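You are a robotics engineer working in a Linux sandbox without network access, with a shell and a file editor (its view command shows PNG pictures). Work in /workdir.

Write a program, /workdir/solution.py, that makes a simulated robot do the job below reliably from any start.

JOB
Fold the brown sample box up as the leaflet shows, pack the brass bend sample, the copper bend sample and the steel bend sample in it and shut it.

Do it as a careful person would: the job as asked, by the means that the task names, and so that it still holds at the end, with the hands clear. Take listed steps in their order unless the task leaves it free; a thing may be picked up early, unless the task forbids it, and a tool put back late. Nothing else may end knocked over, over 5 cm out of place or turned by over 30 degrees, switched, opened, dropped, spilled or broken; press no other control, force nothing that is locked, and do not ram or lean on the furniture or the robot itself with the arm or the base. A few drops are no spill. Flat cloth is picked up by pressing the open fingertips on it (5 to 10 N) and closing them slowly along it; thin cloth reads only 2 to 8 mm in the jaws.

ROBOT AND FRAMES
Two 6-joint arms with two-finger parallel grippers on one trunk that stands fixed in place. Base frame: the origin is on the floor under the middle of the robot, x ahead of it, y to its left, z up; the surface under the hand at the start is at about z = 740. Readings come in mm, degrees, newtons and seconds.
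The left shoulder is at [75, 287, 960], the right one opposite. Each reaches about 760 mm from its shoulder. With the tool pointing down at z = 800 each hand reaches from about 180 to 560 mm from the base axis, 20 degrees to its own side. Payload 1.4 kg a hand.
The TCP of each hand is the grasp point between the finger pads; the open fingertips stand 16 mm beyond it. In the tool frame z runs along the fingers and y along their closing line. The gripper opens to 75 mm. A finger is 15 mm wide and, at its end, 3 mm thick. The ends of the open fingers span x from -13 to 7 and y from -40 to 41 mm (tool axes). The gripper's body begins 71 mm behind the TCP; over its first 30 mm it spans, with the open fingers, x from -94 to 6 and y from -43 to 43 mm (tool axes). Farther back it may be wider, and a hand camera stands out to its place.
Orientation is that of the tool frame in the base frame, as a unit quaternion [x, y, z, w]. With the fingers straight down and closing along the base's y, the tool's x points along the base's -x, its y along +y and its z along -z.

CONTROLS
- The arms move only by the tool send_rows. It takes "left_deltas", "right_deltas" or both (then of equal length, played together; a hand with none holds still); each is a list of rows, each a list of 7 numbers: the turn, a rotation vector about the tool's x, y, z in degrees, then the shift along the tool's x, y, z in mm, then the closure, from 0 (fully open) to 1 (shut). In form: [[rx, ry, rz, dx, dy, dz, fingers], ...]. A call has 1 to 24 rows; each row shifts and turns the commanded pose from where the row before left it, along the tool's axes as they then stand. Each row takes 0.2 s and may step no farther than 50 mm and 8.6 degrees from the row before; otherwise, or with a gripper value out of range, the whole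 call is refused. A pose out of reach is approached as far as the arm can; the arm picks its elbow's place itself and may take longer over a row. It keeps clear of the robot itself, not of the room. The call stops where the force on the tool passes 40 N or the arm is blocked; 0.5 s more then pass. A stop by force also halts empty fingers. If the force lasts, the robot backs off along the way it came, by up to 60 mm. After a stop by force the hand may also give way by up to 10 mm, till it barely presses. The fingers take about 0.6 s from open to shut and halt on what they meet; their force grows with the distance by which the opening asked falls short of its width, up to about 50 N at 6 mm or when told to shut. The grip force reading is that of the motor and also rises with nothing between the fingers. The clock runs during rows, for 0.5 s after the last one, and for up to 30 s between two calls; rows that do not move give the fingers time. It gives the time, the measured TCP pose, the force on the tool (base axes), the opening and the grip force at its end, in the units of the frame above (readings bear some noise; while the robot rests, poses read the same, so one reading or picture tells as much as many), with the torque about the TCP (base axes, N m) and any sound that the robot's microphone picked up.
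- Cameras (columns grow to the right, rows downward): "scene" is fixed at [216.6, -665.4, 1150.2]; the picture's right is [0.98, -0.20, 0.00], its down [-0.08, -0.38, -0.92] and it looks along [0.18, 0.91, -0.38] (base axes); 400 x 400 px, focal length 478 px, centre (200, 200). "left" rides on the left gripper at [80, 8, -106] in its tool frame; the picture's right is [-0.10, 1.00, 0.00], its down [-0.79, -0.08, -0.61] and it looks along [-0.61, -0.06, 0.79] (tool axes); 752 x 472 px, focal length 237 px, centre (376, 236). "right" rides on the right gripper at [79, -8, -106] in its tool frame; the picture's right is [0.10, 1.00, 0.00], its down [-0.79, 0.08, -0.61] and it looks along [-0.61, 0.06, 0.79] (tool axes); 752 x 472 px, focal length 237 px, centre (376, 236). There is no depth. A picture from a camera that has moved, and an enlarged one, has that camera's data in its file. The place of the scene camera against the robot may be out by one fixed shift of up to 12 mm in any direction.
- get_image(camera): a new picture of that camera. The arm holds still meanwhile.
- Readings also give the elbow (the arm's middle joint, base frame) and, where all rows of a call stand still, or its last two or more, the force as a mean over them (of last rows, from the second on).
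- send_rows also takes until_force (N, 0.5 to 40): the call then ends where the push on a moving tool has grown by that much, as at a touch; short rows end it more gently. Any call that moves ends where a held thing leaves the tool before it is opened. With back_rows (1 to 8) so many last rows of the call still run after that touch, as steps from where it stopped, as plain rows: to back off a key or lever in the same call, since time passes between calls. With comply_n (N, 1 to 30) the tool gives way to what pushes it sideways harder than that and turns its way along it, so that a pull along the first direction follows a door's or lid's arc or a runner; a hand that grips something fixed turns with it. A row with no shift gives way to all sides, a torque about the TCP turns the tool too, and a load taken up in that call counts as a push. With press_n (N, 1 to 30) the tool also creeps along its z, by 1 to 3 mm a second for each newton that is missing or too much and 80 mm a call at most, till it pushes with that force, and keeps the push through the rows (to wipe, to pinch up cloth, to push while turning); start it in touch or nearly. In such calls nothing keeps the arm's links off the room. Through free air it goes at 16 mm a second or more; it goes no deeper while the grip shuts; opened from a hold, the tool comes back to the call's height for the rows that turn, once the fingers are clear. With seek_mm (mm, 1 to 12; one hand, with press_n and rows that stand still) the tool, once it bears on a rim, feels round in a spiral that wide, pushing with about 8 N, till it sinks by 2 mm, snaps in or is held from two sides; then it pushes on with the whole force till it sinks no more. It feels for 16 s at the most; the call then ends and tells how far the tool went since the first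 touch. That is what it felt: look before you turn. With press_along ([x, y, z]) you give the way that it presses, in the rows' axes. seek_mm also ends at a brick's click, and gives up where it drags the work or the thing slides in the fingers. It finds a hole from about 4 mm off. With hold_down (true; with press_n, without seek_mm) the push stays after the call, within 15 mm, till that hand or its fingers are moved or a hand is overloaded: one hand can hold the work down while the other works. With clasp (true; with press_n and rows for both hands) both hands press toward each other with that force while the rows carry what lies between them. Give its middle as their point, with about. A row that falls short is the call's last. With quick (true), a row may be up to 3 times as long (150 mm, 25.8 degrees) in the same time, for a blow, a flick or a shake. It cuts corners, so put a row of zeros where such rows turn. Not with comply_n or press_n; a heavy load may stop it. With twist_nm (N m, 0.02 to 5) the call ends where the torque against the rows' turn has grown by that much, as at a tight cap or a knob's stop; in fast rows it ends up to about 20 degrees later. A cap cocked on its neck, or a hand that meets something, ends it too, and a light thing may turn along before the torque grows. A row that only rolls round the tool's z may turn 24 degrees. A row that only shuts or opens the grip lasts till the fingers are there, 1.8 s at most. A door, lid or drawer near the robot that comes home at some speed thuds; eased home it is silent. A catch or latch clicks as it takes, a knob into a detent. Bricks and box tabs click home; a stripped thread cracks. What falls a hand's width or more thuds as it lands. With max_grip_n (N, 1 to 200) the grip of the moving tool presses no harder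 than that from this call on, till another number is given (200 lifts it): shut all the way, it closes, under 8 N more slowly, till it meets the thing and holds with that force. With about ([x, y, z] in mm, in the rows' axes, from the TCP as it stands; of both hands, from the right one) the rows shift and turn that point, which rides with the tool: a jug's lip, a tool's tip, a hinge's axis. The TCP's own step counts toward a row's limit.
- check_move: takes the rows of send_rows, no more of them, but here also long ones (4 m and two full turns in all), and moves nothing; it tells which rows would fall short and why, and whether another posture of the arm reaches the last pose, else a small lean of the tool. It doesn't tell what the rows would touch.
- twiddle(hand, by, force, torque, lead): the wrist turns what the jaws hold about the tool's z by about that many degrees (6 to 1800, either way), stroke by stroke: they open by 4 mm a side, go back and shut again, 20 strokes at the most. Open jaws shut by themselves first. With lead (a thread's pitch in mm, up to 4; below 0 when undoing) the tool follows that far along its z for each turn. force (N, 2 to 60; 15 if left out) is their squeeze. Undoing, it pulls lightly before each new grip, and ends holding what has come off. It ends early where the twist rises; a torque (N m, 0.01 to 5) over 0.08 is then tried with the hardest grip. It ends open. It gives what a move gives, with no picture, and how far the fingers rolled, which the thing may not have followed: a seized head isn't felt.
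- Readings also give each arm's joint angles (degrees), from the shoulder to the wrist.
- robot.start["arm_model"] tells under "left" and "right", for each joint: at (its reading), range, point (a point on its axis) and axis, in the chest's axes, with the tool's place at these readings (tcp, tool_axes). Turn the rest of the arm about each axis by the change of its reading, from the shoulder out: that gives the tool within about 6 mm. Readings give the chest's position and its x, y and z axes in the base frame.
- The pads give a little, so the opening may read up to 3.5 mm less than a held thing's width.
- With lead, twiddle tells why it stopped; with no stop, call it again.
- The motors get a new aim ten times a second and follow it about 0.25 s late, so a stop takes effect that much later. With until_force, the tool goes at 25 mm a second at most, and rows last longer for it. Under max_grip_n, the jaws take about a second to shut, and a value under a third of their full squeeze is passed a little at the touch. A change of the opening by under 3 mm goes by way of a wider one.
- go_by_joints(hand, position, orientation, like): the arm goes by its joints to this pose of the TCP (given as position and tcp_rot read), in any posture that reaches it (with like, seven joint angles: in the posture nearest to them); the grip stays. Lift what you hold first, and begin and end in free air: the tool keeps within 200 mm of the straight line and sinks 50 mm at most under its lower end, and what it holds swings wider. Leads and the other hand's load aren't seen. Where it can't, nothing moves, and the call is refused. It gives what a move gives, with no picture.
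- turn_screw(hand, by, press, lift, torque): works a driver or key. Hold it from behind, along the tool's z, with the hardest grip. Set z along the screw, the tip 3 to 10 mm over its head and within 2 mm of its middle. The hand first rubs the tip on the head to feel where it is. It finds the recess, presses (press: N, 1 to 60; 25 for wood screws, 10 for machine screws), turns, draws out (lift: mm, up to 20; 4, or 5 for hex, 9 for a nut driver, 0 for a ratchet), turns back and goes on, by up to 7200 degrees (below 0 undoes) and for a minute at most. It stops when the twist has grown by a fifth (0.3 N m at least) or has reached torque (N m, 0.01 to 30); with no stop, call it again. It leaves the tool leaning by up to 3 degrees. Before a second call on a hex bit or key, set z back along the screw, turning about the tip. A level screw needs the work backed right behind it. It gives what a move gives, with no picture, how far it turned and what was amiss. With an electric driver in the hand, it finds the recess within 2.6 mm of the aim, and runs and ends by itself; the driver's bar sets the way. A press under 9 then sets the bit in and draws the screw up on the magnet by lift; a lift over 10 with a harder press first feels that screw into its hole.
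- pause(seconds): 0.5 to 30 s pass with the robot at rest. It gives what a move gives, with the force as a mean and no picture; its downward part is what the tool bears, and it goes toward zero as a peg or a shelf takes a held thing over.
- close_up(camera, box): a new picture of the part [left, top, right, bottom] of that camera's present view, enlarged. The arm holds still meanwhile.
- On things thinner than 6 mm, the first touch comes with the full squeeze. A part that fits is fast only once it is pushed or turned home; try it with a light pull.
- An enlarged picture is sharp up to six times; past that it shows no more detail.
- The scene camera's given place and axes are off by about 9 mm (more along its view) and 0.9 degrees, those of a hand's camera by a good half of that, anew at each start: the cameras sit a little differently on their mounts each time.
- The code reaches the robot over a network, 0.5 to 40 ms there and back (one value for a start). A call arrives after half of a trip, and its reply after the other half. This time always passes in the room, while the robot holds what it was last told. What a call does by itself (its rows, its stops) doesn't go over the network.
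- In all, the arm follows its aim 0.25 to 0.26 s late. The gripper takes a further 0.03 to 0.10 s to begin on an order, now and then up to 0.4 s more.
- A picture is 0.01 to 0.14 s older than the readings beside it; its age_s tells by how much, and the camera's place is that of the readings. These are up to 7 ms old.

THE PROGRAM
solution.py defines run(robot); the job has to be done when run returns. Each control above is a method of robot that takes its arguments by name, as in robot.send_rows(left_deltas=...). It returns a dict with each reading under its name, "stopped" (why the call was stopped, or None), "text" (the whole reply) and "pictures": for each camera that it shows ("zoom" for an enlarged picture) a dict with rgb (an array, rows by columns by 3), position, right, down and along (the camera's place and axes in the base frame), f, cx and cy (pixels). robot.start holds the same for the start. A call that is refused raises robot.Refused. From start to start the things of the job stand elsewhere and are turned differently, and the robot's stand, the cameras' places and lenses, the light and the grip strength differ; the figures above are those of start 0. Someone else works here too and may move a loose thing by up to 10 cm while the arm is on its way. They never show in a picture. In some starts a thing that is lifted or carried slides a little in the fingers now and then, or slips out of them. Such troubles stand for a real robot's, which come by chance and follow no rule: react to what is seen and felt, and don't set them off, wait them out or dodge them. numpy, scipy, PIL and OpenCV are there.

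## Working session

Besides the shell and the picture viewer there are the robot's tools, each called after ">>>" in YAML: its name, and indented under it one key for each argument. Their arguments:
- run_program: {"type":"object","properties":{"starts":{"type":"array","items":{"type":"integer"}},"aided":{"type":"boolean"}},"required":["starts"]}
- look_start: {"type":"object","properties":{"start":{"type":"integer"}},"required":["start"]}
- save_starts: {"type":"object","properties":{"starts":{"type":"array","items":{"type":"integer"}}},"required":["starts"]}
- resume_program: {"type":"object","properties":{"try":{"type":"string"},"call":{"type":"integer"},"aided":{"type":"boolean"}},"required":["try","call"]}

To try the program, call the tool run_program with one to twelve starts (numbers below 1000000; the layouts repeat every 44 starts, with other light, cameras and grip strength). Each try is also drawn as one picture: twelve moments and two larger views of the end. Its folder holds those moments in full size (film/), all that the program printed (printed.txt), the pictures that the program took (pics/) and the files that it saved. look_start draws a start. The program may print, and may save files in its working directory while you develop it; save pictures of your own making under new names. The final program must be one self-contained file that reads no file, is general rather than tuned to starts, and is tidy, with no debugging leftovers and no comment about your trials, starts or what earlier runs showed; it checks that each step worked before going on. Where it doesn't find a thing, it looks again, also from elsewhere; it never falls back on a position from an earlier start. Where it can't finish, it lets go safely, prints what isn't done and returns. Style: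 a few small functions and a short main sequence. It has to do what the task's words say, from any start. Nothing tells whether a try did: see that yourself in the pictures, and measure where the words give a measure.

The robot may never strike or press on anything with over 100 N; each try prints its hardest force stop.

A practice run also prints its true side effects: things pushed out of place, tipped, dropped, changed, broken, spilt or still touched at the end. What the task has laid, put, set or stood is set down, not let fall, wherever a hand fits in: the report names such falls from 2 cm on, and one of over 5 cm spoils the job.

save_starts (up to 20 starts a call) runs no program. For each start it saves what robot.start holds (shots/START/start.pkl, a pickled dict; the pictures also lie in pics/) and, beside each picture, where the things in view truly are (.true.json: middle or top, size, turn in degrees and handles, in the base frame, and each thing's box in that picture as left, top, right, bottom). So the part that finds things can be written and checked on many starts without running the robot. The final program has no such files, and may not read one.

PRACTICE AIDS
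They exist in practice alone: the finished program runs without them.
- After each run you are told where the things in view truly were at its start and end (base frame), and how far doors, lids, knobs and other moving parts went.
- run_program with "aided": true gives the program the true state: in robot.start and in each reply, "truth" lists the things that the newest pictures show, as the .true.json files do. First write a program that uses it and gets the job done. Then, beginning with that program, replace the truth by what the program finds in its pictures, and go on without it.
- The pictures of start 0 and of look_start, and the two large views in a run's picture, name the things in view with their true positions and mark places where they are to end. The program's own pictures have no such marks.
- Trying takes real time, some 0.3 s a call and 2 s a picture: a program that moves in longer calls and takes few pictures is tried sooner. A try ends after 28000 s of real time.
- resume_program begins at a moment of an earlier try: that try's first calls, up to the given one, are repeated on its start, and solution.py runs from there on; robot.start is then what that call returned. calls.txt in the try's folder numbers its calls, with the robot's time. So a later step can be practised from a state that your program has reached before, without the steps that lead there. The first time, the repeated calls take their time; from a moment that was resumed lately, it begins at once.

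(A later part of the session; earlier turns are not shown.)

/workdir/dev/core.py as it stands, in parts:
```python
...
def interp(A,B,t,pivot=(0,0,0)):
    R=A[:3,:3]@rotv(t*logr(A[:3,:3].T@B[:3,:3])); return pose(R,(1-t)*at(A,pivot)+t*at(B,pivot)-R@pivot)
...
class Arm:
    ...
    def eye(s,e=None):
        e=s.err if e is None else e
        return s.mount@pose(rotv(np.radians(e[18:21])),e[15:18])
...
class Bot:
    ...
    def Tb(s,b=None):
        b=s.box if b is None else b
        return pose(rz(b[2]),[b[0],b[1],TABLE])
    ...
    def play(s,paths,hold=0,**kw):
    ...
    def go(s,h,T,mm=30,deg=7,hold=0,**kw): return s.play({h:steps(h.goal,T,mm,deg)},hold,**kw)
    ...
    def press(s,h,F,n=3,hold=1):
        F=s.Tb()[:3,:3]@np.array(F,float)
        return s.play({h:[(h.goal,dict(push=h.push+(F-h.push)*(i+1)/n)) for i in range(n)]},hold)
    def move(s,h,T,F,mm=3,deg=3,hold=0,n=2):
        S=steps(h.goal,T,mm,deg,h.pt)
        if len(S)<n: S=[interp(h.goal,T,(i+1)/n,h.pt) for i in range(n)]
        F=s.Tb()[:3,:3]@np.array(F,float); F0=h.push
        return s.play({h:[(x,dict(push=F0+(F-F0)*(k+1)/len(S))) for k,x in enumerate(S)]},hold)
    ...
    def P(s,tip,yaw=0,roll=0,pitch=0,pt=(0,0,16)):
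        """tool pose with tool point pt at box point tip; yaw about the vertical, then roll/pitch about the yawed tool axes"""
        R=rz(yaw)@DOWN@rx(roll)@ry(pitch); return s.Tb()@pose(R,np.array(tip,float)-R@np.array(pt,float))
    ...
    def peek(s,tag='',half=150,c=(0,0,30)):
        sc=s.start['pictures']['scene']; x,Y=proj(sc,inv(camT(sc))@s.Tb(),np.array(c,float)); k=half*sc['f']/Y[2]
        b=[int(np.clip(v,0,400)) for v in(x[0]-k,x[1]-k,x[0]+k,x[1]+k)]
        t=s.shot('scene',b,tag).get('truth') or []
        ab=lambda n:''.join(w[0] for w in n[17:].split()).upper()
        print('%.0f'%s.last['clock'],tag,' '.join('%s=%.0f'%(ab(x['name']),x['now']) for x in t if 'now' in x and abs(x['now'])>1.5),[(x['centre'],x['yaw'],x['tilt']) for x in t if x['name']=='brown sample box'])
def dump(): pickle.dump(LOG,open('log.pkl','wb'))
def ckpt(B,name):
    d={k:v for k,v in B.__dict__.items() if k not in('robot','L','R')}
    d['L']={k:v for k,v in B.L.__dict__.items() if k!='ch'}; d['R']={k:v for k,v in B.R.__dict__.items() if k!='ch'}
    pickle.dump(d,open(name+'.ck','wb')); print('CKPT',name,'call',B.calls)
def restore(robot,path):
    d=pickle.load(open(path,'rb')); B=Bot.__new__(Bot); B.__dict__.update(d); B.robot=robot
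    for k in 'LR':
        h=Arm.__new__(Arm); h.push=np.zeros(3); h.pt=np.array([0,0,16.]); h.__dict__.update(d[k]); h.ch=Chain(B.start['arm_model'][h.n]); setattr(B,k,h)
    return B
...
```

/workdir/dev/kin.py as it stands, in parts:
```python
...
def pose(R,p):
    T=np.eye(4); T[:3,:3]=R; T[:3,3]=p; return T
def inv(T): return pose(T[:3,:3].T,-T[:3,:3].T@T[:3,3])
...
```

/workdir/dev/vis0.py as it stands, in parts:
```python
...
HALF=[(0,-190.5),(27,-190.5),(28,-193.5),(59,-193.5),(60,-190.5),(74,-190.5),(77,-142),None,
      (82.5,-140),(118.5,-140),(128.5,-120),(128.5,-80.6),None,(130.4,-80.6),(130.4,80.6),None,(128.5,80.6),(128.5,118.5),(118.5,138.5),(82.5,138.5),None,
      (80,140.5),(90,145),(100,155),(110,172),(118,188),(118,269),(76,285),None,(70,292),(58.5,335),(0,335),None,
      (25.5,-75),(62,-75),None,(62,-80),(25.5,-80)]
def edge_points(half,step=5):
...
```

```bash
cd /workdir; cat dev/kin.py dev/core.py dev/e10.py
```

```text
import numpy as np, math
from scipy.spatial.transform import Rotation as Rot
def rotv(v):
    v=np.asarray(v,float); a=math.sqrt(v@v)
    if a<1e-12: return np.eye(3)
    x,y,z=v/a; K=np.array([[0,-z,y],[z,0,-x],[-y,x,0]])
    return np.eye(3)+math.sin(a)*K+(1-math.cos(a))*K@K
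def logr(R): return Rot.from_matrix(R).as_rotvec()
def pose(R,p):
    T=np.eye(4); T[:3,:3]=R; T[:3,3]=p; return T
def inv(T): return pose(T[:3,:3].T,-T[:3,:3].T@T[:3,3])
def rx(d): return rotv([math.radians(d),0,0])
def ry(d): return rotv([0,math.radians(d),0])
def rz(d): return rotv([0,0,math.radians(d)])
DOWN=np.diag([-1.,1,-1])
IDX=[0,1,3,4,5,6]
class Chain:
    def __init__(s,m,chest=(0,0,960)):
        s.q0=np.radians(np.array(m['at'])[IDX]); s.lim=np.radians(np.array(m['range'])[IDX])
        s.p=np.array(m['point'])[IDX]+chest; a=np.array(m['axis'])[IDX]; s.a=a/np.linalg.norm(a,axis=1)[:,None]
        U,_,V=np.linalg.svd(np.array(m['tool_axes']).T)
        s.T0=pose(U@V,np.array(m['tcp'])+chest)
    def fk(s,q,full=False):
        R=np.eye(3); t=np.zeros(3); P=[];A=[];L=[]
        for j in range(6):
            P.append(R@s.p[j]+t); A.append(R@s.a[j])
            Rj=rotv(s.a[j]*(q[j]-s.q0[j])); t=t+R@(s.p[j]-Rj@s.p[j]); R=R@Rj
        T=pose(R,t)@s.T0
        if not full: return T
        P=np.array(P);A=np.array(A)
        return T,np.vstack([np.cross(A,T[:3,3]-P).T,A.T]),P,A
    def ik(s,T,q,n=30):
        q=q.copy(); W=np.array([1,1,1,200,200,200.])
        for _ in range(n):
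            F,J,_,_=s.fk(q,True)
            e=np.r_[T[:3,3]-F[:3,3],logr(T[:3,:3]@F[:3,:3].T)]*W
            if e@e<0.01: break
            J=J*W[:,None]; d=np.linalg.solve(J.T@J+25*np.eye(6),J.T@e)
            q=np.clip(q+d*min(1,0.4/np.abs(d).max()),s.lim[:,0],s.lim[:,1])
        return q,math.sqrt(e@e)
import pickle
LOG=[]; CHECK=True
TABLE=740.
KP=np.array([80,80,80,10,10,10.])*1000
ERR_MEAN=np.r_[np.zeros(6),-.4,-.1,-2,-2.5,np.zeros(11)]
ERR_SD=np.r_[1,1.5,1.5,2.5,2,3, .5,.5,.7,1, 10,5,6, .5,1, 5,5,5,.6,.6,.6]
NE=len(ERR_SD)
TIPS=np.array([[6,-39.4,16],[6,39.4,16]])
def at(T,p): return T[:3,:3]@np.asarray(p,float)+T[:3,3]
def twist(A,B): return np.r_[A[:3,3]-B[:3,3],logr(A[:3,:3]@B[:3,:3].T)]
def interp(A,B,t,pivot=(0,0,0)):
    R=A[:3,:3]@rotv(t*logr(A[:3,:3].T@B[:3,:3])); return pose(R,(1-t)*at(A,pivot)+t*at(B,pivot)-R@pivot)
def steps(A,B,mm=30,deg=7,pivot=(0,0,16)):
    d=twist(A,B); n=max(1,int(np.ceil(max(np.linalg.norm(at(A,pivot)-at(B,pivot))/mm,np.degrees(np.linalg.norm(d[3:]))/deg))))
    return [interp(A,B,(i+1)/n,np.array(pivot,float)) for i in range(n)]
class Arm:
    def __init__(s,start,name):
        s.n=name; s.ch=Chain(start['arm_model'][name]); s.err=ERR_MEAN.copy(); s.take(start)
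        s.mount=inv(s.read)@camT(start['pictures'][name])
        s.cmd=s.read.copy(); s.qd=s.q.copy(); s.lead=np.zeros(6); s.bias=np.zeros(6); s.grip=0.; s.goal=s.T; s.push=np.zeros(3); s.pt=np.array([0,0,16.])
    def take(s,r):
        n=s.n; s.read=pose(Rot.from_quat(r[n+'_tcp_rot']).as_matrix(),r[n+'_position'])
        s.q=s.ch.ik(s.read,np.radians(np.array(r[n+'_joint angles'])[IDX]))[0]
        s.F=np.array(r.get(n+'_mean force',r[n+'_ft_force'])); s.gap=r[n+'_finger_gap']
    def true(s,q,e=None):
        e=s.err if e is None else e
        F,_,P,A=s.ch.fk(q,True); g=np.cross(A,at(F,[-44,0,-100])-P)[:,2]/300
        T=s.ch.fk(q+np.radians(e[:6]+np.r_[0,e[6:10],0]*g)); b=s.ch.p[0]; R=rotv(np.radians([e[13],e[14],0]))
        return pose(R,b+e[10:13]-R@b)@T
    def eye(s,e=None):
        e=s.err if e is None else e
        return s.mount@pose(rotv(np.radians(e[18:21])),e[15:18])
    @property
    def T(s): return s.true(s.q)
    def order(s):
        F,_,P,A=s.ch.fk(s.qd,True); g=abs(np.cross(A,at(F,[-44,0,-100])-P)[:,2])/300
        lag=np.radians([.22,.35+.6*g[1],.45+.25*g[2],.65,.6,.6])
        return s.qd+s.lead*lag+s.bias+np.cross(A,at(F,s.pt)-P)@s.push/KP
    def felt(s):
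        F,_,P,A=s.ch.fk(s.q,True); J=np.cross(A,at(F,s.pt)-P); g=abs(np.cross(A,at(F,[-44,0,-100])-P)[:,2])/300
        lag=np.radians([.22,.35+.6*g[1],.45+.25*g[2],.65,.6,.6]); W=1/(KP*lag)
        return np.linalg.lstsq(J*W[:,None],(s.ch.ik(s.cmd,s.q)[0]-s.q-s.lead*lag)*KP*W,rcond=None)[0]
    def easy(s,T,q=None):
        q,e=s.solve(T,np.radians([0,40,90,40,90,0]) if q is None else q); d=np.degrees(q)
        return e<1 and d[2]>35 and abs(d[3])<80 and abs(d[5])<110
    def lean(s,T,pt=(0,0,16)):
        p=at(T,pt); d=p-s.ch.p[0]; ax=np.cross(d,[0,0,1]); ax/=np.linalg.norm(ax)
        for a in range(0,70,5):
            R=rotv(ax*np.radians(a))@T[:3,:3]; U=pose(R,p-R@np.array(pt,float))
            if s.easy(U): return U
        raise RuntimeError('out of reach')
    def solve(s,T,q):
        for _ in range(2): q,e=s.ch.ik(T@inv(s.true(q))@s.ch.fk(q),q)
        return q,e
class Bot:
    def __init__(s,robot):
        s.robot=robot; s.calls=0; s.start=robot.start; s.last=robot.start; s.L=Arm(robot.start,'left'); s.R=Arm(robot.start,'right')
        s.box=np.zeros(3); s.cov=np.diag(np.r_[ERR_SD,ERR_SD,15,15,4]**2); s.pics={'left':[],'right':[]}
    def Tb(s,b=None):
        b=s.box if b is None else b
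        return pose(rz(b[2]),[b[0],b[1],TABLE])
    def loosen(s,mm,deg): s.cov[-3:,-3:]+=np.diag([mm,mm,deg])**2
    def update(s,h,resid,noise):
        """resid(err, box) -> measurement minus model"""
        idx=np.r_[np.arange(NE)+(0 if h is s.L else NE),2*NE+np.arange(3)]
        x0=np.r_[s.L.err,s.R.err,s.box]; x=x0.copy()
        for _ in range(2):
            y=x[idx]; r=resid(y[:NE],y[NE:]); H=np.zeros((len(r),len(x)))
            for k,i in enumerate(idx):
                y2=y.copy(); y2[k]+=.01; H[:,i]=(r-resid(y2[:NE],y2[NE:]))/.01
            Hq=H[:,idx[:6]]; S=H@s.cov@H.T+noise+Hq@Hq.T*.12**2; K=s.cov@H.T@np.linalg.inv(S); inn=r+H@(x-x0); x=x0+K@inn
        s.cov-=K@S@K.T; s.L.err,s.R.err,s.box=x[:NE],x[NE:2*NE],x[2*NE:]
        return math.sqrt(inn@np.linalg.solve(S,inn))
    def look(s,h,P,N,rngs=(30,20,12,8,5,3,3)):
        p=s.shot(h.n)['pictures'][h.n]; s.pics[h.n].append(p); q=h.q
        model=lambda e,b:inv(h.true(q,e)@h.eye(e))@s.Tb(b)
        M0=model(h.err,s.box); M,z,n,ok,r=fit(p,M0,P,N,rngs); good=ok&(abs(r)<1.2)
        x,Y=proj(p,M,P[good]); n=n[good]
        J=np.stack([n[:,0],n[:,1],-(n*Y[:,:2]).sum(1)/Y[:,2]],1)*p['f']/Y[:,2:]; J=np.hstack([J,np.cross(Y,J)])
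        noise=np.linalg.inv(J.T@J/1.0**2+np.diag([1e-3]*3+[1]*3))
        def resid(e,b): D=M@inv(model(e,b)); return np.r_[D[:3,3],logr(D[:3,:3])]
        d=(inv(M)@inv(h.eye()))[:3,3]-(inv(s.Tb())@h.T)[:3,3]
        z=s.update(h,resid,noise); print('look',h.n,good.sum(),ok.sum(),'tcp innov',d.round(1),'z %.1f'%z,'box',s.box.round(1))
    def tips(s,h):
        p=s.pics[h.n][-1]; t=find_tips(s.pics[h.n],proj(p,inv(h.mount),TIPS)[0])
        z=s.update(h,lambda e,b:(t-proj(p,inv(h.eye(e)),TIPS)[0]).ravel(),np.eye(4)*.4**2); print('tips',h.n,'z %.1f'%z,h.err[15:].round(1))
    def send(s,plans,**kw):
        n=max(len(p) for p in plans.values())
        for i in range(0,n,24):
            args={}; was={h:h.cmd for h in plans}
            for h,p in plans.items():
                rows=[]
                for k in range(i,min(n,i+24)):
                    qc,g=p[min(k,len(p)-1)]; T=h.ch.fk(qc); D=inv(h.cmd)@T; rv=np.degrees(logr(D[:3,:3])); t=D[:3,3]
                    c=min(1,8.5/(np.linalg.norm(rv)+1e-9),49/(np.linalg.norm(t)+1e-9)); rv=rv*c; t=t*c
                    rows.append([*rv.tolist(),*t.tolist(),float(g)]); h.cmd=h.cmd@pose(rotv(np.radians(rv)),t)
                args[h.n+'_deltas']=rows
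            if CHECK:
                c=s.robot.check_move(**args)['text']; s.calls+=1
                if 'short' in c:
                    for h in plans: h.cmd=was[h]
                    raise RuntimeError(c[:200])
            r=s.robot.send_rows(**args,**kw); s.calls+=1; s.L.take(r); s.R.take(r); s.last=r
            LOG.append(dict(kind='move',r={k:v for k,v in r.items() if k not in('pictures','text')},cmdL=s.L.cmd.copy(),cmdR=s.R.cmd.copy(),TL=s.L.T,TR=s.R.T,box=s.box.copy()))
            odd=[(k,v) for k,v in r.items() if not k.startswith(('left_','right_','chest','clock','text','truth','pictures')) and 'allow' not in k and 'so far' not in k and v]
            if odd: print('!!',r['clock'],odd)
            if r['stopped']:
                for h in plans: h.cmd=h.read.copy()
                raise RuntimeError('stopped')
        return r
    def play(s,paths,hold=0,**kw):
        plans={}
        for h,path in paths.items():
            plan=[]
            for T in path:
                if isinstance(T,tuple): T,o=T; h.__dict__.update(o)
                q,e=h.solve(T,h.qd)
                if e>1: print('IK fail',h.n,round(e),np.degrees(q).round(),(inv(s.Tb())@T)[:3,3].round())
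                h.lead=np.clip(h.lead+(q-h.qd)/np.radians(.25),-1,1); h.qd=q; h.goal=T
                plan.append((h.order(),h.grip))
            plans[h]=plan+plan[-1:]*hold
        return s.send(plans,**kw)
    def go(s,h,T,mm=30,deg=7,hold=0,**kw): return s.play({h:steps(h.goal,T,mm,deg)},hold,**kw)
    def settle(s,h,tol=1.,n=3):
        for _ in range(n):
            if np.linalg.norm(at(h.T,[0,0,16])-at(h.goal,[0,0,16]))<tol: break
            h.qd=h.solve(h.goal,h.qd)[0]; e=h.qd-h.q; big=abs(e)>np.radians(.08); same=big&(e*h.lead>0)
            h.bias=np.clip(h.bias+np.where(same,e*.8,0),-.02,.02); h.lead=np.where(big&~same,np.sign(e),h.lead)
            s.send({h:[(h.order(),h.grip)]*2})
    def shot(s,cam,box=None,tag=''):
        r=s.robot.get_image(camera=cam) if box is None else s.robot.close_up(camera=cam,box=box)
        s.calls+=1
        LOG.append(dict(kind='pic',cam=cam,tag=tag,pic=r['pictures'][cam if box is None else 'zoom'],truth=r.get('truth'),r={k:v for k,v in s.last.items() if k not in('pictures','text')},TL=s.L.T,TR=s.R.T,box=s.box.copy(),eye={h.n:h.eye() for h in(s.L,s.R)}))
        return r
    def press(s,h,F,n=3,hold=1):
        F=s.Tb()[:3,:3]@np.array(F,float)
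        return s.play({h:[(h.goal,dict(push=h.push+(F-h.push)*(i+1)/n)) for i in range(n)]},hold)
    def move(s,h,T,F,mm=3,deg=3,hold=0,n=2):
        S=steps(h.goal,T,mm,deg,h.pt)
        if len(S)<n: S=[interp(h.goal,T,(i+1)/n,h.pt) for i in range(n)]
        F=s.Tb()[:3,:3]@np.array(F,float); F0=h.push
        return s.play({h:[(x,dict(push=F0+(F-F0)*(k+1)/len(S))) for k,x in enumerate(S)]},hold)
    # ---- dev helpers
    def ang(s,t=None):
        ab=lambda n:''.join(w[0] for w in n[17:].split()).upper()
        return ' '.join(('%s=%.1f' if abs(x['now'])<10 else '%s=%.0f')%(ab(x['name']),x['now']) for x in t or s.last.get('truth') or [] if 'now' in x and abs(x['now'])>.7)
    def rep(s,h,t=''): print(t,h.n[0],s.where(h,h.pt),'F',-(h.F@s.Tb()[:3,:3]).round(),'f',h.felt()@s.Tb()[:3,:3],s.ang())
    def P(s,tip,yaw=0,roll=0,pitch=0,pt=(0,0,16)):
        """tool pose with tool point pt at box point tip; yaw about the vertical, then roll/pitch about the yawed tool axes"""
        R=rz(yaw)@DOWN@rx(roll)@ry(pitch); return s.Tb()@pose(R,np.array(tip,float)-R@np.array(pt,float))
    def where(s,h,pt=(0,0,16)): return at(inv(s.Tb())@h.T,pt).round(1)
    def peek(s,tag='',half=150,c=(0,0,30)):
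        sc=s.start['pictures']['scene']; x,Y=proj(sc,inv(camT(sc))@s.Tb(),np.array(c,float)); k=half*sc['f']/Y[2]
        b=[int(np.clip(v,0,400)) for v in(x[0]-k,x[1]-k,x[0]+k,x[1]+k)]
        t=s.shot('scene',b,tag).get('truth') or []
        ab=lambda n:''.join(w[0] for w in n[17:].split()).upper()
        print('%.0f'%s.last['clock'],tag,' '.join('%s=%.0f'%(ab(x['name']),x['now']) for x in t if 'now' in x and abs(x['now'])>1.5),[(x['centre'],x['yaw'],x['tilt']) for x in t if x['name']=='brown sample box'])
def dump(): pickle.dump(LOG,open('log.pkl','wb'))
def ckpt(B,name):
    d={k:v for k,v in B.__dict__.items() if k not in('robot','L','R')}
    d['L']={k:v for k,v in B.L.__dict__.items() if k!='ch'}; d['R']={k:v for k,v in B.R.__dict__.items() if k!='ch'}
    pickle.dump(d,open(name+'.ck','wb')); print('CKPT',name,'call',B.calls)
def restore(robot,path):
    d=pickle.load(open(path,'rb')); B=Bot.__new__(Bot); B.__dict__.update(d); B.robot=robot
    for k in 'LR':
        h=Arm.__new__(Arm); h.push=np.zeros(3); h.pt=np.array([0,0,16.]); h.__dict__.update(d[k]); h.ch=Chain(B.start['arm_model'][h.n]); setattr(B,k,h)
    return B
def setup(B,goal):
    L,R=B.L,B.R; P,N,_=edge_points(HALF)
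    b=[t for t in B.start['truth'] if t['name']=='brown sample box'][0]; B.box=np.array([*b['centre'][:2],b['yaw']])
    B.play({R:steps(R.goal,pose(DOWN,[300,-300,950]))})
    for tip,yaw,roll,pitch in(((-20,-20,130),0,0,10),((-30,-40,60),-80,15,0),((-20,-30,60),-80,-20,-10),((0,0,60),-30,0,15)):
        B.go(L,B.P(tip,yaw,roll,pitch),hold=2); B.look(L,P,N)
    B.tips(L)
    B.go(L,B.P((0,0,15),-30),hold=1); B.settle(L); B.go(L,B.P((0,0,-1),-30),mm=4,hold=2); print('press',B.where(L),L.F)
    B.box=np.array(goal,float); B.go(L,B.P((0,0,-1),-30),mm=10,deg=2,hold=2); print('dragged',B.where(L),L.F)
    B.go(L,B.P((0,0,30),-30),mm=10); B.loosen(15,5); B.go(L,B.P((-10,0,110),-20),hold=2); B.look(L,P,N); B.peek('dragged')
    B.play({L:steps(L.goal,pose(DOWN,[300,300,950]))})
    for tip,yaw,roll,pitch in(((-10,-40,120),20,0,0),((-20,-50,60),80,-15,0),((0,-30,60),80,20,-10),((-10,-40,60),40,0,-5)):
        B.go(R,B.P(tip,yaw,roll,pitch),hold=2); B.look(R,P,N)
    B.tips(R)

def calib(B,h,poses):
    P,N,_=edge_points(HALF)
    for tip,yaw,roll,pitch in poses:
        B.go(h,h.lean(B.P(tip,yaw,roll,pitch)),hold=2); B.look(h,P,N)
    B.tips(h)
def drag(B,h,goal,at_=(0,0),yaw=-60):
    P,N,_=edge_points(HALF); H=lambda z:h.lean(B.P((*at_,z),yaw))
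    up=lambda T,z:pose(np.eye(3),[0,0,z])@T; T=up(H(40),-38); B.go(h,up(T,38)); B.go(h,up(T,13),hold=1); B.go(h,T,mm=5); B.press(h,(0,0,-12)); T=inv(B.Tb())@T; d=np.array(goal,float)-B.box
    B.press(h,(*(rz(-B.box[2])[:2,:2]@d[:2]/np.linalg.norm(d[:2])*6),-12)); B.box=np.array(goal,float); B.go(h,B.Tb()@T,mm=6,deg=2,hold=2); B.rep(h,'dragged')
    B.press(h,(0,0,0)); B.go(h,up(h.goal,28),mm=10); B.loosen(15,5); B.go(h,h.lean(B.P((at_[0]-10,at_[1],90),yaw+20)),hold=2); B.look(h,P,N)
def run(robot):
    np.set_printoptions(precision=1,suppress=True,linewidth=200)
    B=restore(robot,'/workdir/runs/029_start13/press.ck'); L,R=B.L,B.R; P,N,_=edge_points(HALF); up=lambda T,z:pose(np.eye(3),[0,0,z])@T
    try:
        sp=lambda z,roll=-2.3:B.P((-60,0,z),-90,roll,0,L.pt)
        for S,angs in((16,(2,6,10,13,16)),(14,(5,10,15,20,25,30,35,40))):
            L.grip=1; r=B.play({L:[L.goal]*6},max_grip_n=S); B.rep(L,'shut %.1f %.0f'%(L.gap,r['left_gripper_force'])); g0=L.gap
            for a in angs:
                B.go(L,sp(3,a),deg=1); r=B.last; z=(inv(B.Tb())@L.T)[:3,2]; B.rep(L,'%d %.0f %.1f %.0f'%(a,np.degrees(np.arctan2(-z[0],-z[2])),L.gap,r['left_gripper_force']))
                if r['left_gripper_force']<3: break
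            B.peek('up',70,(-90,0,20)); L.grip=0; B.press(L,(0,0,0),5); B.go(L,sp(10,a)); B.rep(L,'open')
            if S==16: B.go(L,sp(10,-2.3),hold=1); B.go(L,sp(3),mm=4); B.press(L,(0,0,-24),6); ckpt(B,'press')
        ckpt(B,'up')
    except RuntimeError as e: print(e)
    finally: dump()
```

```bash
cd /workdir; cat dev/vis0.py dev/vis1.py dev/mock.py dev/mont.py; ls runs/030_start13 runs/030_start13/pics | head -60; ls start0 start0/pics
```

```text
import cv2
from scipy.ndimage import map_coordinates
HALF=[(0,-190.5),(27,-190.5),(28,-193.5),(59,-193.5),(60,-190.5),(74,-190.5),(77,-142),None,
      (82.5,-140),(118.5,-140),(128.5,-120),(128.5,-80.6),None,(130.4,-80.6),(130.4,80.6),None,(128.5,80.6),(128.5,118.5),(118.5,138.5),(82.5,138.5),None,
      (80,140.5),(90,145),(100,155),(110,172),(118,188),(118,269),(76,285),None,(70,292),(58.5,335),(0,335),None,
      (25.5,-75),(62,-75),None,(62,-80),(25.5,-80)]
def edge_points(half,step=5):
    P=[];N=[];S=[]
    for i,(a,b) in enumerate(zip(half,half[1:])):
        if a is None or b is None: continue
        a=np.array(a,float);b=np.array(b,float);d=b-a;l=np.linalg.norm(d)
        if l<6: continue
        n=max(1,int((l-4)/step))
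        for t in (np.arange(n)+.5)/n:
            p=a+d/l*(2+t*(l-4)); nn=np.array([d[1],-d[0]])/l
            for sg in(1,-1): P.append([sg*p[0],p[1],3]);N.append([sg*nn[0],nn[1],0]);S.append((i,t))
    return np.array(P),np.array(N),np.array(S)
def camT(p):
    U,_,V=np.linalg.svd(np.array([p['right'],p['down'],p['along']]).T); return pose(U@V,p['position'])
def proj(p,M,X):
    Y=X@M[:3,:3].T+M[:3,3]; z=np.maximum(Y[...,2],1e-3)
    return np.stack([p['cx']-.5+p['f']*Y[...,0]/z,p['cy']-.5+p['f']*Y[...,1]/z],-1),Y
def tanness(rgb):
    f=cv2.GaussianBlur(rgb.astype(np.float32),(0,0),0.7); r,g,b=f[...,0],f[...,1],f[...,2]
    return f
def measure(p,f,M,P,N,rng):
    x,Y=proj(p,M,P); x2,_=proj(p,M,P+np.cross([0,0,1],N)); x3,_=proj(p,M,P+N)
    t=x2-x; n=np.stack([t[:,1],-t[:,0]],1); n/=np.linalg.norm(n,axis=1)[:,None]+1e-9; n*=np.sign(((x3-x)*n).sum(1))[:,None]
    s=np.arange(-rng-4,rng+4.1,0.5); Q=x[:,None]+n[:,None]*s[None,:,None]
    c=np.stack([map_coordinates(f[...,k],[Q[...,1],Q[...,0]],order=1,mode='nearest') for k in range(3)],-1)
    a,b=c[:,:-12],c[:,12:]   # 3 px inside / outside
    R=c[...,0]; g=(R[:,4:-8]-R[:,8:-4])/(a[...,0]+10)
    tan=(a[...,0]>1.06*a[...,1])&(a[...,0]<1.6*a[...,1])&(a[...,1]>1.12*a[...,2])&(a[...,0]>70)
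    b2=c[:,9:-3]
    out=(b[...,1]>1.08*b[...,0])&(b[...,1]>55)|((b2[...,1]>1.05*b2[...,0])&(b2[...,1]>55))
    sc=np.where(tan&out,g,0); k=sc.argmax(1).clip(1,sc.shape[1]-2); i=np.arange(len(P))
    den=g[i,k-1]-2*g[i,k]+g[i,k+1]; sub=np.where(den<-1e-6,0.5*(g[i,k-1]-g[i,k+1])/np.minimum(den,-1e-6),0).clip(-1,1)
    d=s[6:-6][k]+0.5*sub; H,W=f.shape[:2]
    ok=(sc[i,k]>0.08)&(Y[:,2]>20)&(x[:,0]>3)&(x[:,0]<W-4)&(x[:,1]>3)&(x[:,1]<H-4)
    return x+n*d[:,None],n,ok
def fit(p,M,P,N,rngs=(40,30,20,12,8,5,3,3),prior=None):
    f=tanness(p['rgb'])
    for rng in rngs:
        z,n,ok=measure(p,f,M,P,N,rng)
        for it in range(4):
            x,Y=proj(p,M,P); r=((z-x)*n).sum(1); zz=np.maximum(Y[:,2],1)
            g=p['f']*np.stack([n[:,0]/zz,n[:,1]/zz,-(n[:,0]*Y[:,0]+n[:,1]*Y[:,1])/zz**2],1)
            J=np.hstack([g,np.cross(Y,g)]); w=ok/(1+(r/(0.3+rng/6))**2)
            d=np.linalg.solve(J.T@(J*w[:,None])+np.diag([.01]*3+[300]*3)*rng/10,J.T@(w*r))
            M=pose(rotv(d[3:]),d[:3])@M
    return M,z,n,ok,r
def find_tips(pics,guess):
    """pixel of both open fingertips; the brightest of several pictures leaves only the fingers dark"""
    lum=np.max([p['rgb'][...,:2].max(2) for p in pics],0).astype(np.float32); out=[]
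    for gx,gy in guess:
        x0,y0=int(gx)-30,int(gy)-25; c=cv2.GaussianBlur(lum[y0:y0+60,x0:x0+60],(0,0),0.5)
        c=cv2.resize(c,None,fx=5,fy=5,interpolation=cv2.INTER_CUBIC)
        dark=np.percentile(c[-40:],15); lev=(dark+np.percentile(c[:100],30))/2
        for _ in range(2):
            n,lab=cv2.connectedComponents((c<lev).astype(np.uint8)); k=np.bincount(lab[-1],minlength=2)[1:].argmax()+1
            ys,xs=np.nonzero(lab==k); top=ys.min(); x=xs[ys<top+8].mean()
            lev=(np.median(c[top+25:top+35,int(x)-3:int(x)+4])+np.median(c[max(0,top-25):max(1,top-12),int(x)-10:int(x)+11]))/2
        out.append([x0+(x+.5)/5-.5,y0+top/5-.5])
    return np.array(out)
import sys,pickle,json,numpy as np,os
os.chdir('/tmp')
G={'MOCK':True}; exec(open('/workdir/solution.py').read(),G); globals().update({k:v for k,v in G.items() if not k.startswith('__')})
s=sys.argv[1]; st=pickle.load(open(f'/workdir/shots/{s}/start.pkl','rb'))
st['truth']=list({t['name']:t for c in('scene','left','right') for t in json.load(open(f'/workdir/shots/{s}/pics/000_{c}.true.json'))['things']}.values())
class M:
    Refused=Exception
    def __init__(s): s.start=st; s.r={k:v for k,v in st.items() if k in('stopped','clock') or k.startswith(('left_','right_'))}; s.ch={h:Chain(st['arm_model'][h]) for h in('left','right')}; s.T={h:pose(Rot.from_quat(st[h+'_tcp_rot']).as_matrix(),st[h+'_position']) for h in s.ch}
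    def send_rows(s,**k):
        for h in s.ch:
            for row in k.get(h+'_deltas',[]):
                s.T[h]=s.T[h]@pose(rotv(np.radians(row[:3])),row[3:6]); a=np.array(s.r[h+'_joint angles'],float)
                q,e=s.ch[h].ik(s.T[h],np.radians(a[IDX])); a[IDX]=np.degrees(q); s.r[h+'_joint angles']=a
                s.r[h+'_position']=s.T[h][:3,3]; s.r[h+'_tcp_rot']=Rot.from_matrix(s.T[h][:3,:3]).as_quat()
        s.r['clock']+=.5+.2*max(len(v) for n,v in k.items() if 'deltas' in n); return dict(s.r)
    def pause(s,seconds): return dict(s.r)
for n in('look','tips','peek','shot','settle'): setattr(Bot,n,lambda *a,**k:None)
G['CHECK']=False; G['dump']=lambda:None; G['ckpt']=lambda *a:None
G['print']=lambda *a,**k:print(m.r['clock'].__round__(1),*a) if a and str(a[0]).startswith(('IK','#')) else None
m=M(); run(m); print('time',m.r['clock'])
import sys,pickle,cv2,numpy as np
def mont(imgs,cols=4,w=500,out='/tmp/m.png',labels=None,h=None):
    h=h or int(w*max(min(1,im.shape[0]/im.shape[1]) for im in imgs)); rows=(len(imgs)+cols-1)//cols
    W=np.zeros((rows*h,cols*w,3),np.uint8)
    for i,im in enumerate(imgs):
        im=np.asarray(im); k=min(w/im.shape[1],h/im.shape[0]); t=cv2.resize(im,None,fx=k,fy=k,interpolation=cv2.INTER_AREA)[:h,:w].copy()
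        cv2.putText(t,str(i if labels is None else labels[i]),(4,16),0,0.55,(255,255,0),1,cv2.LINE_AA)
        W[i//cols*h:i//cols*h+t.shape[0],i%cols*w:i%cols*w+t.shape[1]]=t
    cv2.imwrite(out,W[...,::-1])
if __name__=='__main__':
    import glob
    d=sorted(glob.glob('/workdir/runs/'+sys.argv[1]+'*'))[-1] if sys.argv[1]!='-' else sorted(glob.glob('/workdir/runs/*'))[-1]
    L=pickle.load(open(d+'/log.pkl','rb')); P=[e for e in L if e['kind']=='pic']
    a=sys.argv[2:]; P=list(enumerate(P))
    if a and a[0]: P=[P[i] for i in eval('np.r_['+a[0]+']') if i<len(P)]
    cols=int(a[1]) if len(a)>1 else 4; w=int(a[2]) if len(a)>2 else 1500//cols
    mont([e['pic']['rgb'] for i,e in P],cols=cols,w=w,labels=['%d %s'%(i,e['tag']) for i,e in P])
runs/030_start13:
calls.txt
film
film.png
log.pkl
pics
press.ck
printed.txt
solution.py
up.ck

runs/030_start13/pics:
117_zoom.json
117_zoom.png
143_zoom.json
143_zoom.png
start0:
pics

start0/pics:
000_left.json
000_left.png
000_right.json
000_right.png
000_scene.json
000_scene.png
```

View /workdir/start0/pics/000_left.png

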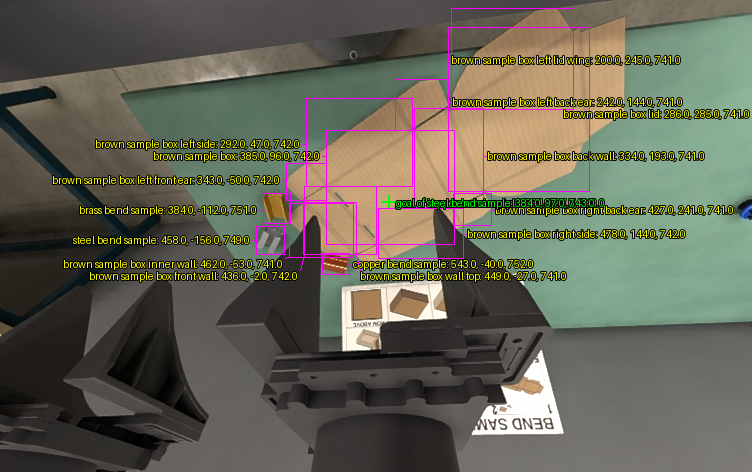

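```bash
cd /workdir; cat > dev/e11.py <<'EOF'
def run(robot):
    np.set_printoptions(precision=1,suppress=True,linewidth=200)
    B=restore(robot,'/workdir/runs/030_start13/up.ck'); L,R=B.L,B.R; P,N,_=edge_points(HALF); up=lambda T,z:pose(np.eye(3),[0,0,z])@T
    side=lambda:[x['now'] for x in B.last['truth'] if x['name'].endswith('left side')][0]
    def sp(a,z,roll,g): return B.P((-79+a,0,z),-90,roll,0,(0,g/2,16)),dict(pt=np.array([0,g/2,16.]))
    def rep(t): z=(inv(B.Tb())@L.T)[:3,2]; L.pt=np.array([0,L.gap/2,16.]); B.rep(L,'%s roll %.0f gap %.1f grip %.0f'%(t,np.degrees(np.arctan2(-z[0],-z[2])),L.gap,B.last['left_gripper_force']))
    def place(a,roll=-2.3):
        L.grip=0; L.pt=np.array([0,37.5,16.]); B.go(L,sp(a,12,roll,75)[0],hold=1); B.go(L,sp(a,3,roll,75)[0],mm=4); B.press(L,(0,0,-24),6); rep('placed')
    def release(z=12):
        L.grip=0; B.press(L,(0,0,-10),5); rep('open'); B.press(L,(0,0,0),2); B.go(L,up(L.goal,z)); rep('up')
    try:
        B.peek('start',70,(-90,0,20)); a=19
        for k,rolls in enumerate(((6,12,18,24,30,35),(6,12,18,24))):
            place(a); L.grip=1; B.play({L:[L.goal]*6},max_grip_n=10); rep('shut'); r0=-2.3
            for r in rolls:
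                B.play({L:[sp(a,3,x,L.gap) for x in np.linspace(r0,r,5)[1:]]}); r0=r; rep('r%d'%r)
                if B.last['left_gripper_force']<3: break
            B.peek('p%d'%k,70,(-90,0,20)); release(); ckpt(B,'p%d'%k)
    except RuntimeError as e: print(e)
    finally: dump()
EOF
sh dev/mk e11
```

```text
(no output)
```

>>> resume_program:
  try: "030_start13"
  call: 121
  aided: true

```text
start 13: the program ran to its end; ended at 166 s after 24 calls; force stops 1, the hardest at 52 N; side effects: sample box left side is still touched; picture: runs/031_start13/film.png
truly, at the start (base frame, mm): brown sample box middle [410.0, 108.0, 742.0], turned -9.0 degrees; brass bend sample middle [328.0, -221.0, 749.0], turned 119.0 degrees; brown sample box inside top [411.0, 110.0, 743.0], turned -9.0 degrees; copper bend sample middle [410.0, -242.0, 749.0], turned 131.0 degrees; steel bend sample middle [470.0, -155.0, 749.0], turned -16.0 degrees; brown sample box left front ear middle [289.0, 16.0, 742.0], turned to 0.0 degrees (shut 90.0, open 0.0); brown sample box left side middle [307.0, 125.0, 742.0], turned to -0.0 degrees (shut 90.0, open 0.0); brown sample box front wall middle [393.0, 0.0, 742.0], turned to 0.0 degrees (shut 90.0, open 0.0); brown sample box wall top middle [388.0, -29.0, 742.0], turned to 0.0 degrees (shut 90.0, open 0.0); brown sample box inner wall middle [383.0, -57.0, 742.0], turned to 0.0 degrees (shut 90.0, open 0.0); brown sample box left back ear middle [325.0, 233.0, 742.0], turned to -0.0 degrees (shut 90.0, open 0.0); brown sample box back wall middle [428.0, 216.0, 742.0], turned to -0.1 degrees (shut 90.0, open 0.0); brown sample box right front ear middle [496.0, -17.0, 742.0], turned to 0.0 degrees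 (shut 90.0, open 0.0); brown sample box right side middle [514.0, 91.0, 742.0], turned to -0.0 degrees (shut 90.0, open 0.0); brown sample box left lid wing middle [353.0, 338.0, 741.0], turned to 0.0 degrees (shut 90.0, open 0.0); brown sample box right back ear middle [531.0, 199.0, 742.0], turned to -0.0 degrees (shut 90.0, open 0.0)
truly, at the end (base frame, mm): brown sample box middle [418.0, 42.0, 741.0], turned -7.0 degrees; brass bend sample middle [328.0, -221.0, 749.0], turned 119.0 degrees; brown sample box inside top [418.0, 44.0, 743.0], turned -7.0 degrees; copper bend sample middle [410.0, -242.0, 749.0], turned 131.0 degrees; steel bend sample middle [491.0, -162.0, 749.0], turned -21.0 degrees; brown sample box left side middle [316.0, 55.0, 752.0], turned to 24.2 degrees (shut 90.0, open 0.0); brown sample box left back ear middle [330.0, 164.0, 752.0], turned to 0.0 degrees (shut 90.0, open 0.0); brown sample box left front ear middle [303.0, -54.0, 752.0], turned to 0.1 degrees (shut 90.0, open 0.0); brown sample box back wall middle [432.0, 151.0, 742.0], turned to 0.1 degrees (shut 90.0, open 0.0); brown sample box front wall middle [404.0, -67.0, 742.0], turned to 1.0 degrees (shut 90.0, open 0.0); brown sample box wall top middle [400.0, -95.0, 742.0], turned to 0.2 degrees (shut 90.0, open 0.0); brown sample box inner wall middle [397.0, -123.0, 743.0], turned to 0.1 degrees (shut 90.0, open 0.0); brown sample box right side middle [522.0, 29.0, 742.0], turned to 0.2 degrees (shut 90.0, open 0.0); brown sample box left lid wing middle [352.0, 270.0, 742.0], turned to 0.1 degrees (shut 90.0, open 0.0); brown sample box right back ear middle [536.0, 137.0, 742.0], turned to 0.6 degrees (shut 90.0, open 0.0); brown sample box right front ear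 middle [508.0, -80.0, 742.0], turned to 0.2 degrees (shut 90.0, open 0.0)
truly, parts that move: brown sample box left front ear turns from 90 (shut) to 0 (open) degrees: 0 at the start, 0 to 0.2 on the way, 0.1 at the end; brown sample box left side turns from 90 (shut) to 0 (open) degrees: -0 at the start, -0 to 54.4 on the way, 24.2 at the end; brown sample box front wall turns from 90 (shut) to 0 (open) degrees: 0 at the start, 0 to 1 on the way, 1 at the end; brown sample box wall top turns from 90 (shut) to 0 (open) degrees: 0 at the start, 0 to 0.2 on the way, 0.2 at the end; brown sample box inner wall turns from 90 (shut) to 0 (open) degrees: 0 at the start, 0 to 0.1 on the way, 0.1 at the end; brown sample box left back ear turns from 90 (shut) to 0 (open) degrees: -0 at the start, -0 to 0.1 on the way, 0 at the end; brown sample box back wall turns from 90 (shut) to 0 (open) degrees: -0.1 at the start, -0.1 to 0.2 on the way, 0.1 at the end; brown sample box right front ear turns from 90 (shut) to 0 (open) degrees: 0 at the start, 0 to 0.4 on the way, 0.2 at the end
140 start LS=12 [([401.0, 49.0, 741.0], -9.0, 0)]
placed roll -1 gap 75.0 grip 0 l [-65.9   0.8  -2.8] F [ -0.  -0. -24.] f [ -0.4   0.6 -22.7] LS=12
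shut roll -1 gap 68.5 grip 11 l [-68.1   1.4  -3. ] F [  0.   0. -24.] f [ -0.7   0.6 -23.4] LS=12
r6 roll 7 gap 67.2 grip 9 l [-64.3   0.3  -1.4] F [  2.   1. -22.] f [ -0.1   1.  -26. ] LS=24
r12 roll 13 gap 66.0 grip 7 l [-62.9   0.3  -1. ] F [  2.   0. -21.] f [ -0.3   0.7 -25.5] LS=33
r18 roll 19 gap 64.5 grip 9 l [-61.9   0.2  -1.1] F [  2.   0. -22.] f [ -0.4   0.5 -24.5] LS=42
r24 roll 27 gap 50.0 grip 5 l [-76.3   0.9  -0.7] F [  1.   1. -20.] f [ -0.5   0.7 -23.4] LS=45
r30 roll 34 gap 47.0 grip 10 l [-78.4   1.7  -1.1] F [  6.  -0. -21.] f [  1.5   0.5 -21.2] LS=51
r35 roll 38 gap 46.8 grip 8 l [-76.    1.3  -1.9] F [ 19.  -9. -30.] f [  4.   -0.5 -16. ] LS=54
165 p0 LS=54 [([403.0, 49.0, 741.0], -9.0, 0)]
!! 165.8 [('stopped', 'stopped in row 2 (left hand): the force on the tool passed its limit at 52 N (the readings are from after the stop); the commanded pose is now the measured one'), ('stopped in row 2 (left hand)', 'the force on the tool passed its limit at 52 N (the readings are from after the stop); the commanded pose is now the measured one')]
stopped
```

```bash
cd /workdir
cat > dev/e12.py <<'EOF'
def run(robot):
    np.set_printoptions(precision=1,suppress=True,linewidth=200)
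    B=restore(robot,'/workdir/runs/030_start13/up.ck'); L,R=B.L,B.R; P,N,_=edge_points(HALF); up=lambda T,z:pose(np.eye(3),[0,0,z])@T
    try:
        B.peek('start',70,(-90,0,20)); L.pt=np.array([0,-37.5,16.]); B.box[0]-=2
        def sp(th,back=0):
            t=np.radians(th); c,s=np.cos(t),np.sin(t)
            if th<90: x,z=51.4*c+1.5*s,max(1,1.5+51.4*s-11)
            else: x,z=41*c+1.5*s,1.5+41*s-1.5*c
            f=(4.5 if th<90 else 5.6)*np.clip((th-12)/13,0,1); rad=np.interp(th,[25,60],[4,0])
            F=np.array([f*s+rad*c,0,f*c-rad*s])
            if back: F*=0; x+=back*s; z-=back*c*(th>90)
            return B.P((-79-x,35,z),-90,-3,-15,L.pt),dict(push=B.Tb()[:3,:3]@F)
        B.go(L,up(L.goal,25)); B.go(L,B.P((-140,35,30),-90,-3,-15,L.pt))
        R.grip=1; H=lambda z:B.P((0,-35,z),-30,-40)
        B.go(R,H(60)); B.go(R,H(12),hold=1); B.go(R,H(3),mm=4); B.press(R,(0,0,-20),5); B.rep(R,'hold')
        B.go(L,B.P((-137,35,1),-90,-3,-15,L.pt),mm=8,hold=1); B.rep(L,'pre'); ckpt(B,'pre')
        T,o=sp(12); B.move(L,T,(4,0,0),n=4); B.rep(L,'touch'); a=12
        for tops in((25,40,60,90),(120,),(150,),(170,)):
            for b in tops:
                B.play({L:[sp(x) for x in np.arange(a,b+.1,(b-a)/np.ceil((b-a)/5))[1:]]},hold=1); a=b; B.rep(L,'th %d'%b)
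            B.peek('p%d'%b,110,(-50,0,40)); a=int(.6*(b-13))-8
            B.play({L:[sp(x,1e-3) for x in np.linspace(b,a,10)]},hold=2); B.rep(L,'released')
        ckpt(B,'side')
    except RuntimeError as e: print(e)
    finally: dump()
EOF
sh dev/mk e12
```

```text
(no output)
```

>>> resume_program:
  try: "030_start13"
  call: 121
  aided: true

```text
start 13: the program ran to its end; ended at 150 s after 13 calls; force stops 0; side effects: sample box is still touched; picture: runs/032_start13/film.png
truly, at the start (base frame, mm): brown sample box middle [410.0, 108.0, 742.0], turned -9.0 degrees; brass bend sample middle [328.0, -221.0, 749.0], turned 119.0 degrees; brown sample box inside top [411.0, 110.0, 743.0], turned -9.0 degrees; copper bend sample middle [410.0, -242.0, 749.0], turned 131.0 degrees; steel bend sample middle [470.0, -155.0, 749.0], turned -16.0 degrees; brown sample box left front ear middle [289.0, 16.0, 742.0], turned to 0.0 degrees (shut 90.0, open 0.0); brown sample box left side middle [307.0, 125.0, 742.0], turned to -0.0 degrees (shut 90.0, open 0.0); brown sample box front wall middle [393.0, 0.0, 742.0], turned to 0.0 degrees (shut 90.0, open 0.0); brown sample box wall top middle [388.0, -29.0, 742.0], turned to 0.0 degrees (shut 90.0, open 0.0); brown sample box inner wall middle [383.0, -57.0, 742.0], turned to 0.0 degrees (shut 90.0, open 0.0); brown sample box left back ear middle [325.0, 233.0, 742.0], turned to -0.0 degrees (shut 90.0, open 0.0); brown sample box back wall middle [428.0, 216.0, 742.0], turned to -0.1 degrees (shut 90.0, open 0.0); brown sample box right front ear middle [496.0, -17.0, 742.0], turned to 0.0 degrees (shut 90.0, open 0.0); brown sample box right side middle [514.0, 91.0, 742.0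], turned to -0.0 degrees (shut 90.0, open 0.0); brown sample box left lid wing middle [353.0, 338.0, 741.0], turned to 0.0 degrees (shut 90.0, open 0.0); brown sample box right back ear middle [531.0, 199.0, 742.0], turned to -0.0 degrees (shut 90.0, open 0.0)
truly, at the end (base frame, mm): brown sample box middle [401.0, 49.0, 741.0], turned -9.0 degrees; brass bend sample middle [328.0, -221.0, 749.0], turned 119.0 degrees; brown sample box inside top [401.0, 51.0, 743.0], turned -9.0 degrees; copper bend sample middle [410.0, -242.0, 749.0], turned 131.0 degrees; steel bend sample middle [472.0, -156.0, 749.0], turned -15.0 degrees; brown sample box left side middle [298.0, 66.0, 747.0], turned to 11.7 degrees (shut 90.0, open 0.0); brown sample box front wall middle [383.0, -59.0, 742.0], turned to 0.2 degrees (shut 90.0, open 0.0); brown sample box left back ear middle [316.0, 174.0, 747.0], turned to 0.0 degrees (shut 90.0, open 0.0); brown sample box wall top middle [379.0, -88.0, 742.0], turned to -0.0 degrees (shut 90.0, open 0.0); brown sample box right side middle [504.0, 33.0, 742.0], turned to 0.2 degrees (shut 90.0, open 0.0); brown sample box left front ear middle [281.0, -43.0, 747.0], turned to 0.2 degrees (shut 90.0, open 0.0); brown sample box inner wall middle [374.0, -116.0, 742.0], turned to -0.0 degrees (shut 90.0, open 0.0); brown sample box right front ear middle [486.0, -76.0, 742.0], turned to 0.4 degrees (shut 90.0, open 0.0); brown sample box back wall middle [418.0, 158.0, 742.0], turned to 0.0 degrees (shut 90.0, open 0.0); brown sample box left lid wing middle [342.0, 279.0, 742.0], turned to 0.1 degrees (shut 90.0, open 0.0); brown sample box right back ear middle [521.0, 141.0, 742.0], turned to 0.3 degrees (shut 90.0, open 0.0)
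truly, parts that move: brown sample box left front ear turns from 90 (shut) to 0 (open) degrees: 0 at the start, 0 to 0.2 on the way, 0.2 at the end; brown sample box left side turns from 90 (shut) to 0 (open) degrees: -0 at the start, -0 to 11.7 on the way, 11.7 at the end; brown sample box front wall turns from 90 (shut) to 0 (open) degrees: 0 at the start, 0 to 0.2 on the way, 0.2 at the end; brown sample box wall top turns from 90 (shut) to 0 (open) degrees: 0 at the start, 0 to 0 on the way, -0 at the end; brown sample box inner wall turns from 90 (shut) to 0 (open) degrees: 0 at the start, 0 to 0 on the way, -0 at the end; brown sample box left back ear turns from 90 (shut) to 0 (open) degrees: -0 at the start, -0 to -0 on the way, 0 at the end; brown sample box back wall turns from 90 (shut) to 0 (open) degrees: -0.1 at the start, -0.1 to 0.1 on the way, 0 at the end; brown sample box right front ear turns from 90 (shut) to 0 (open) degrees: 0 at the start, 0 to 0.4 on the way, 0.4 at the end
140 start LS=12 [([401.0, 49.0, 741.0], -9.0, 0)]
!! 149.9 [('stopped', 'stopped in row 6 (right hand): the arm was blocked; the commanded pose is now the measured one'), ('stopped in row 6 (right hand)', 'the arm was blocked; the commanded pose is now the measured one')]
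stopped
```

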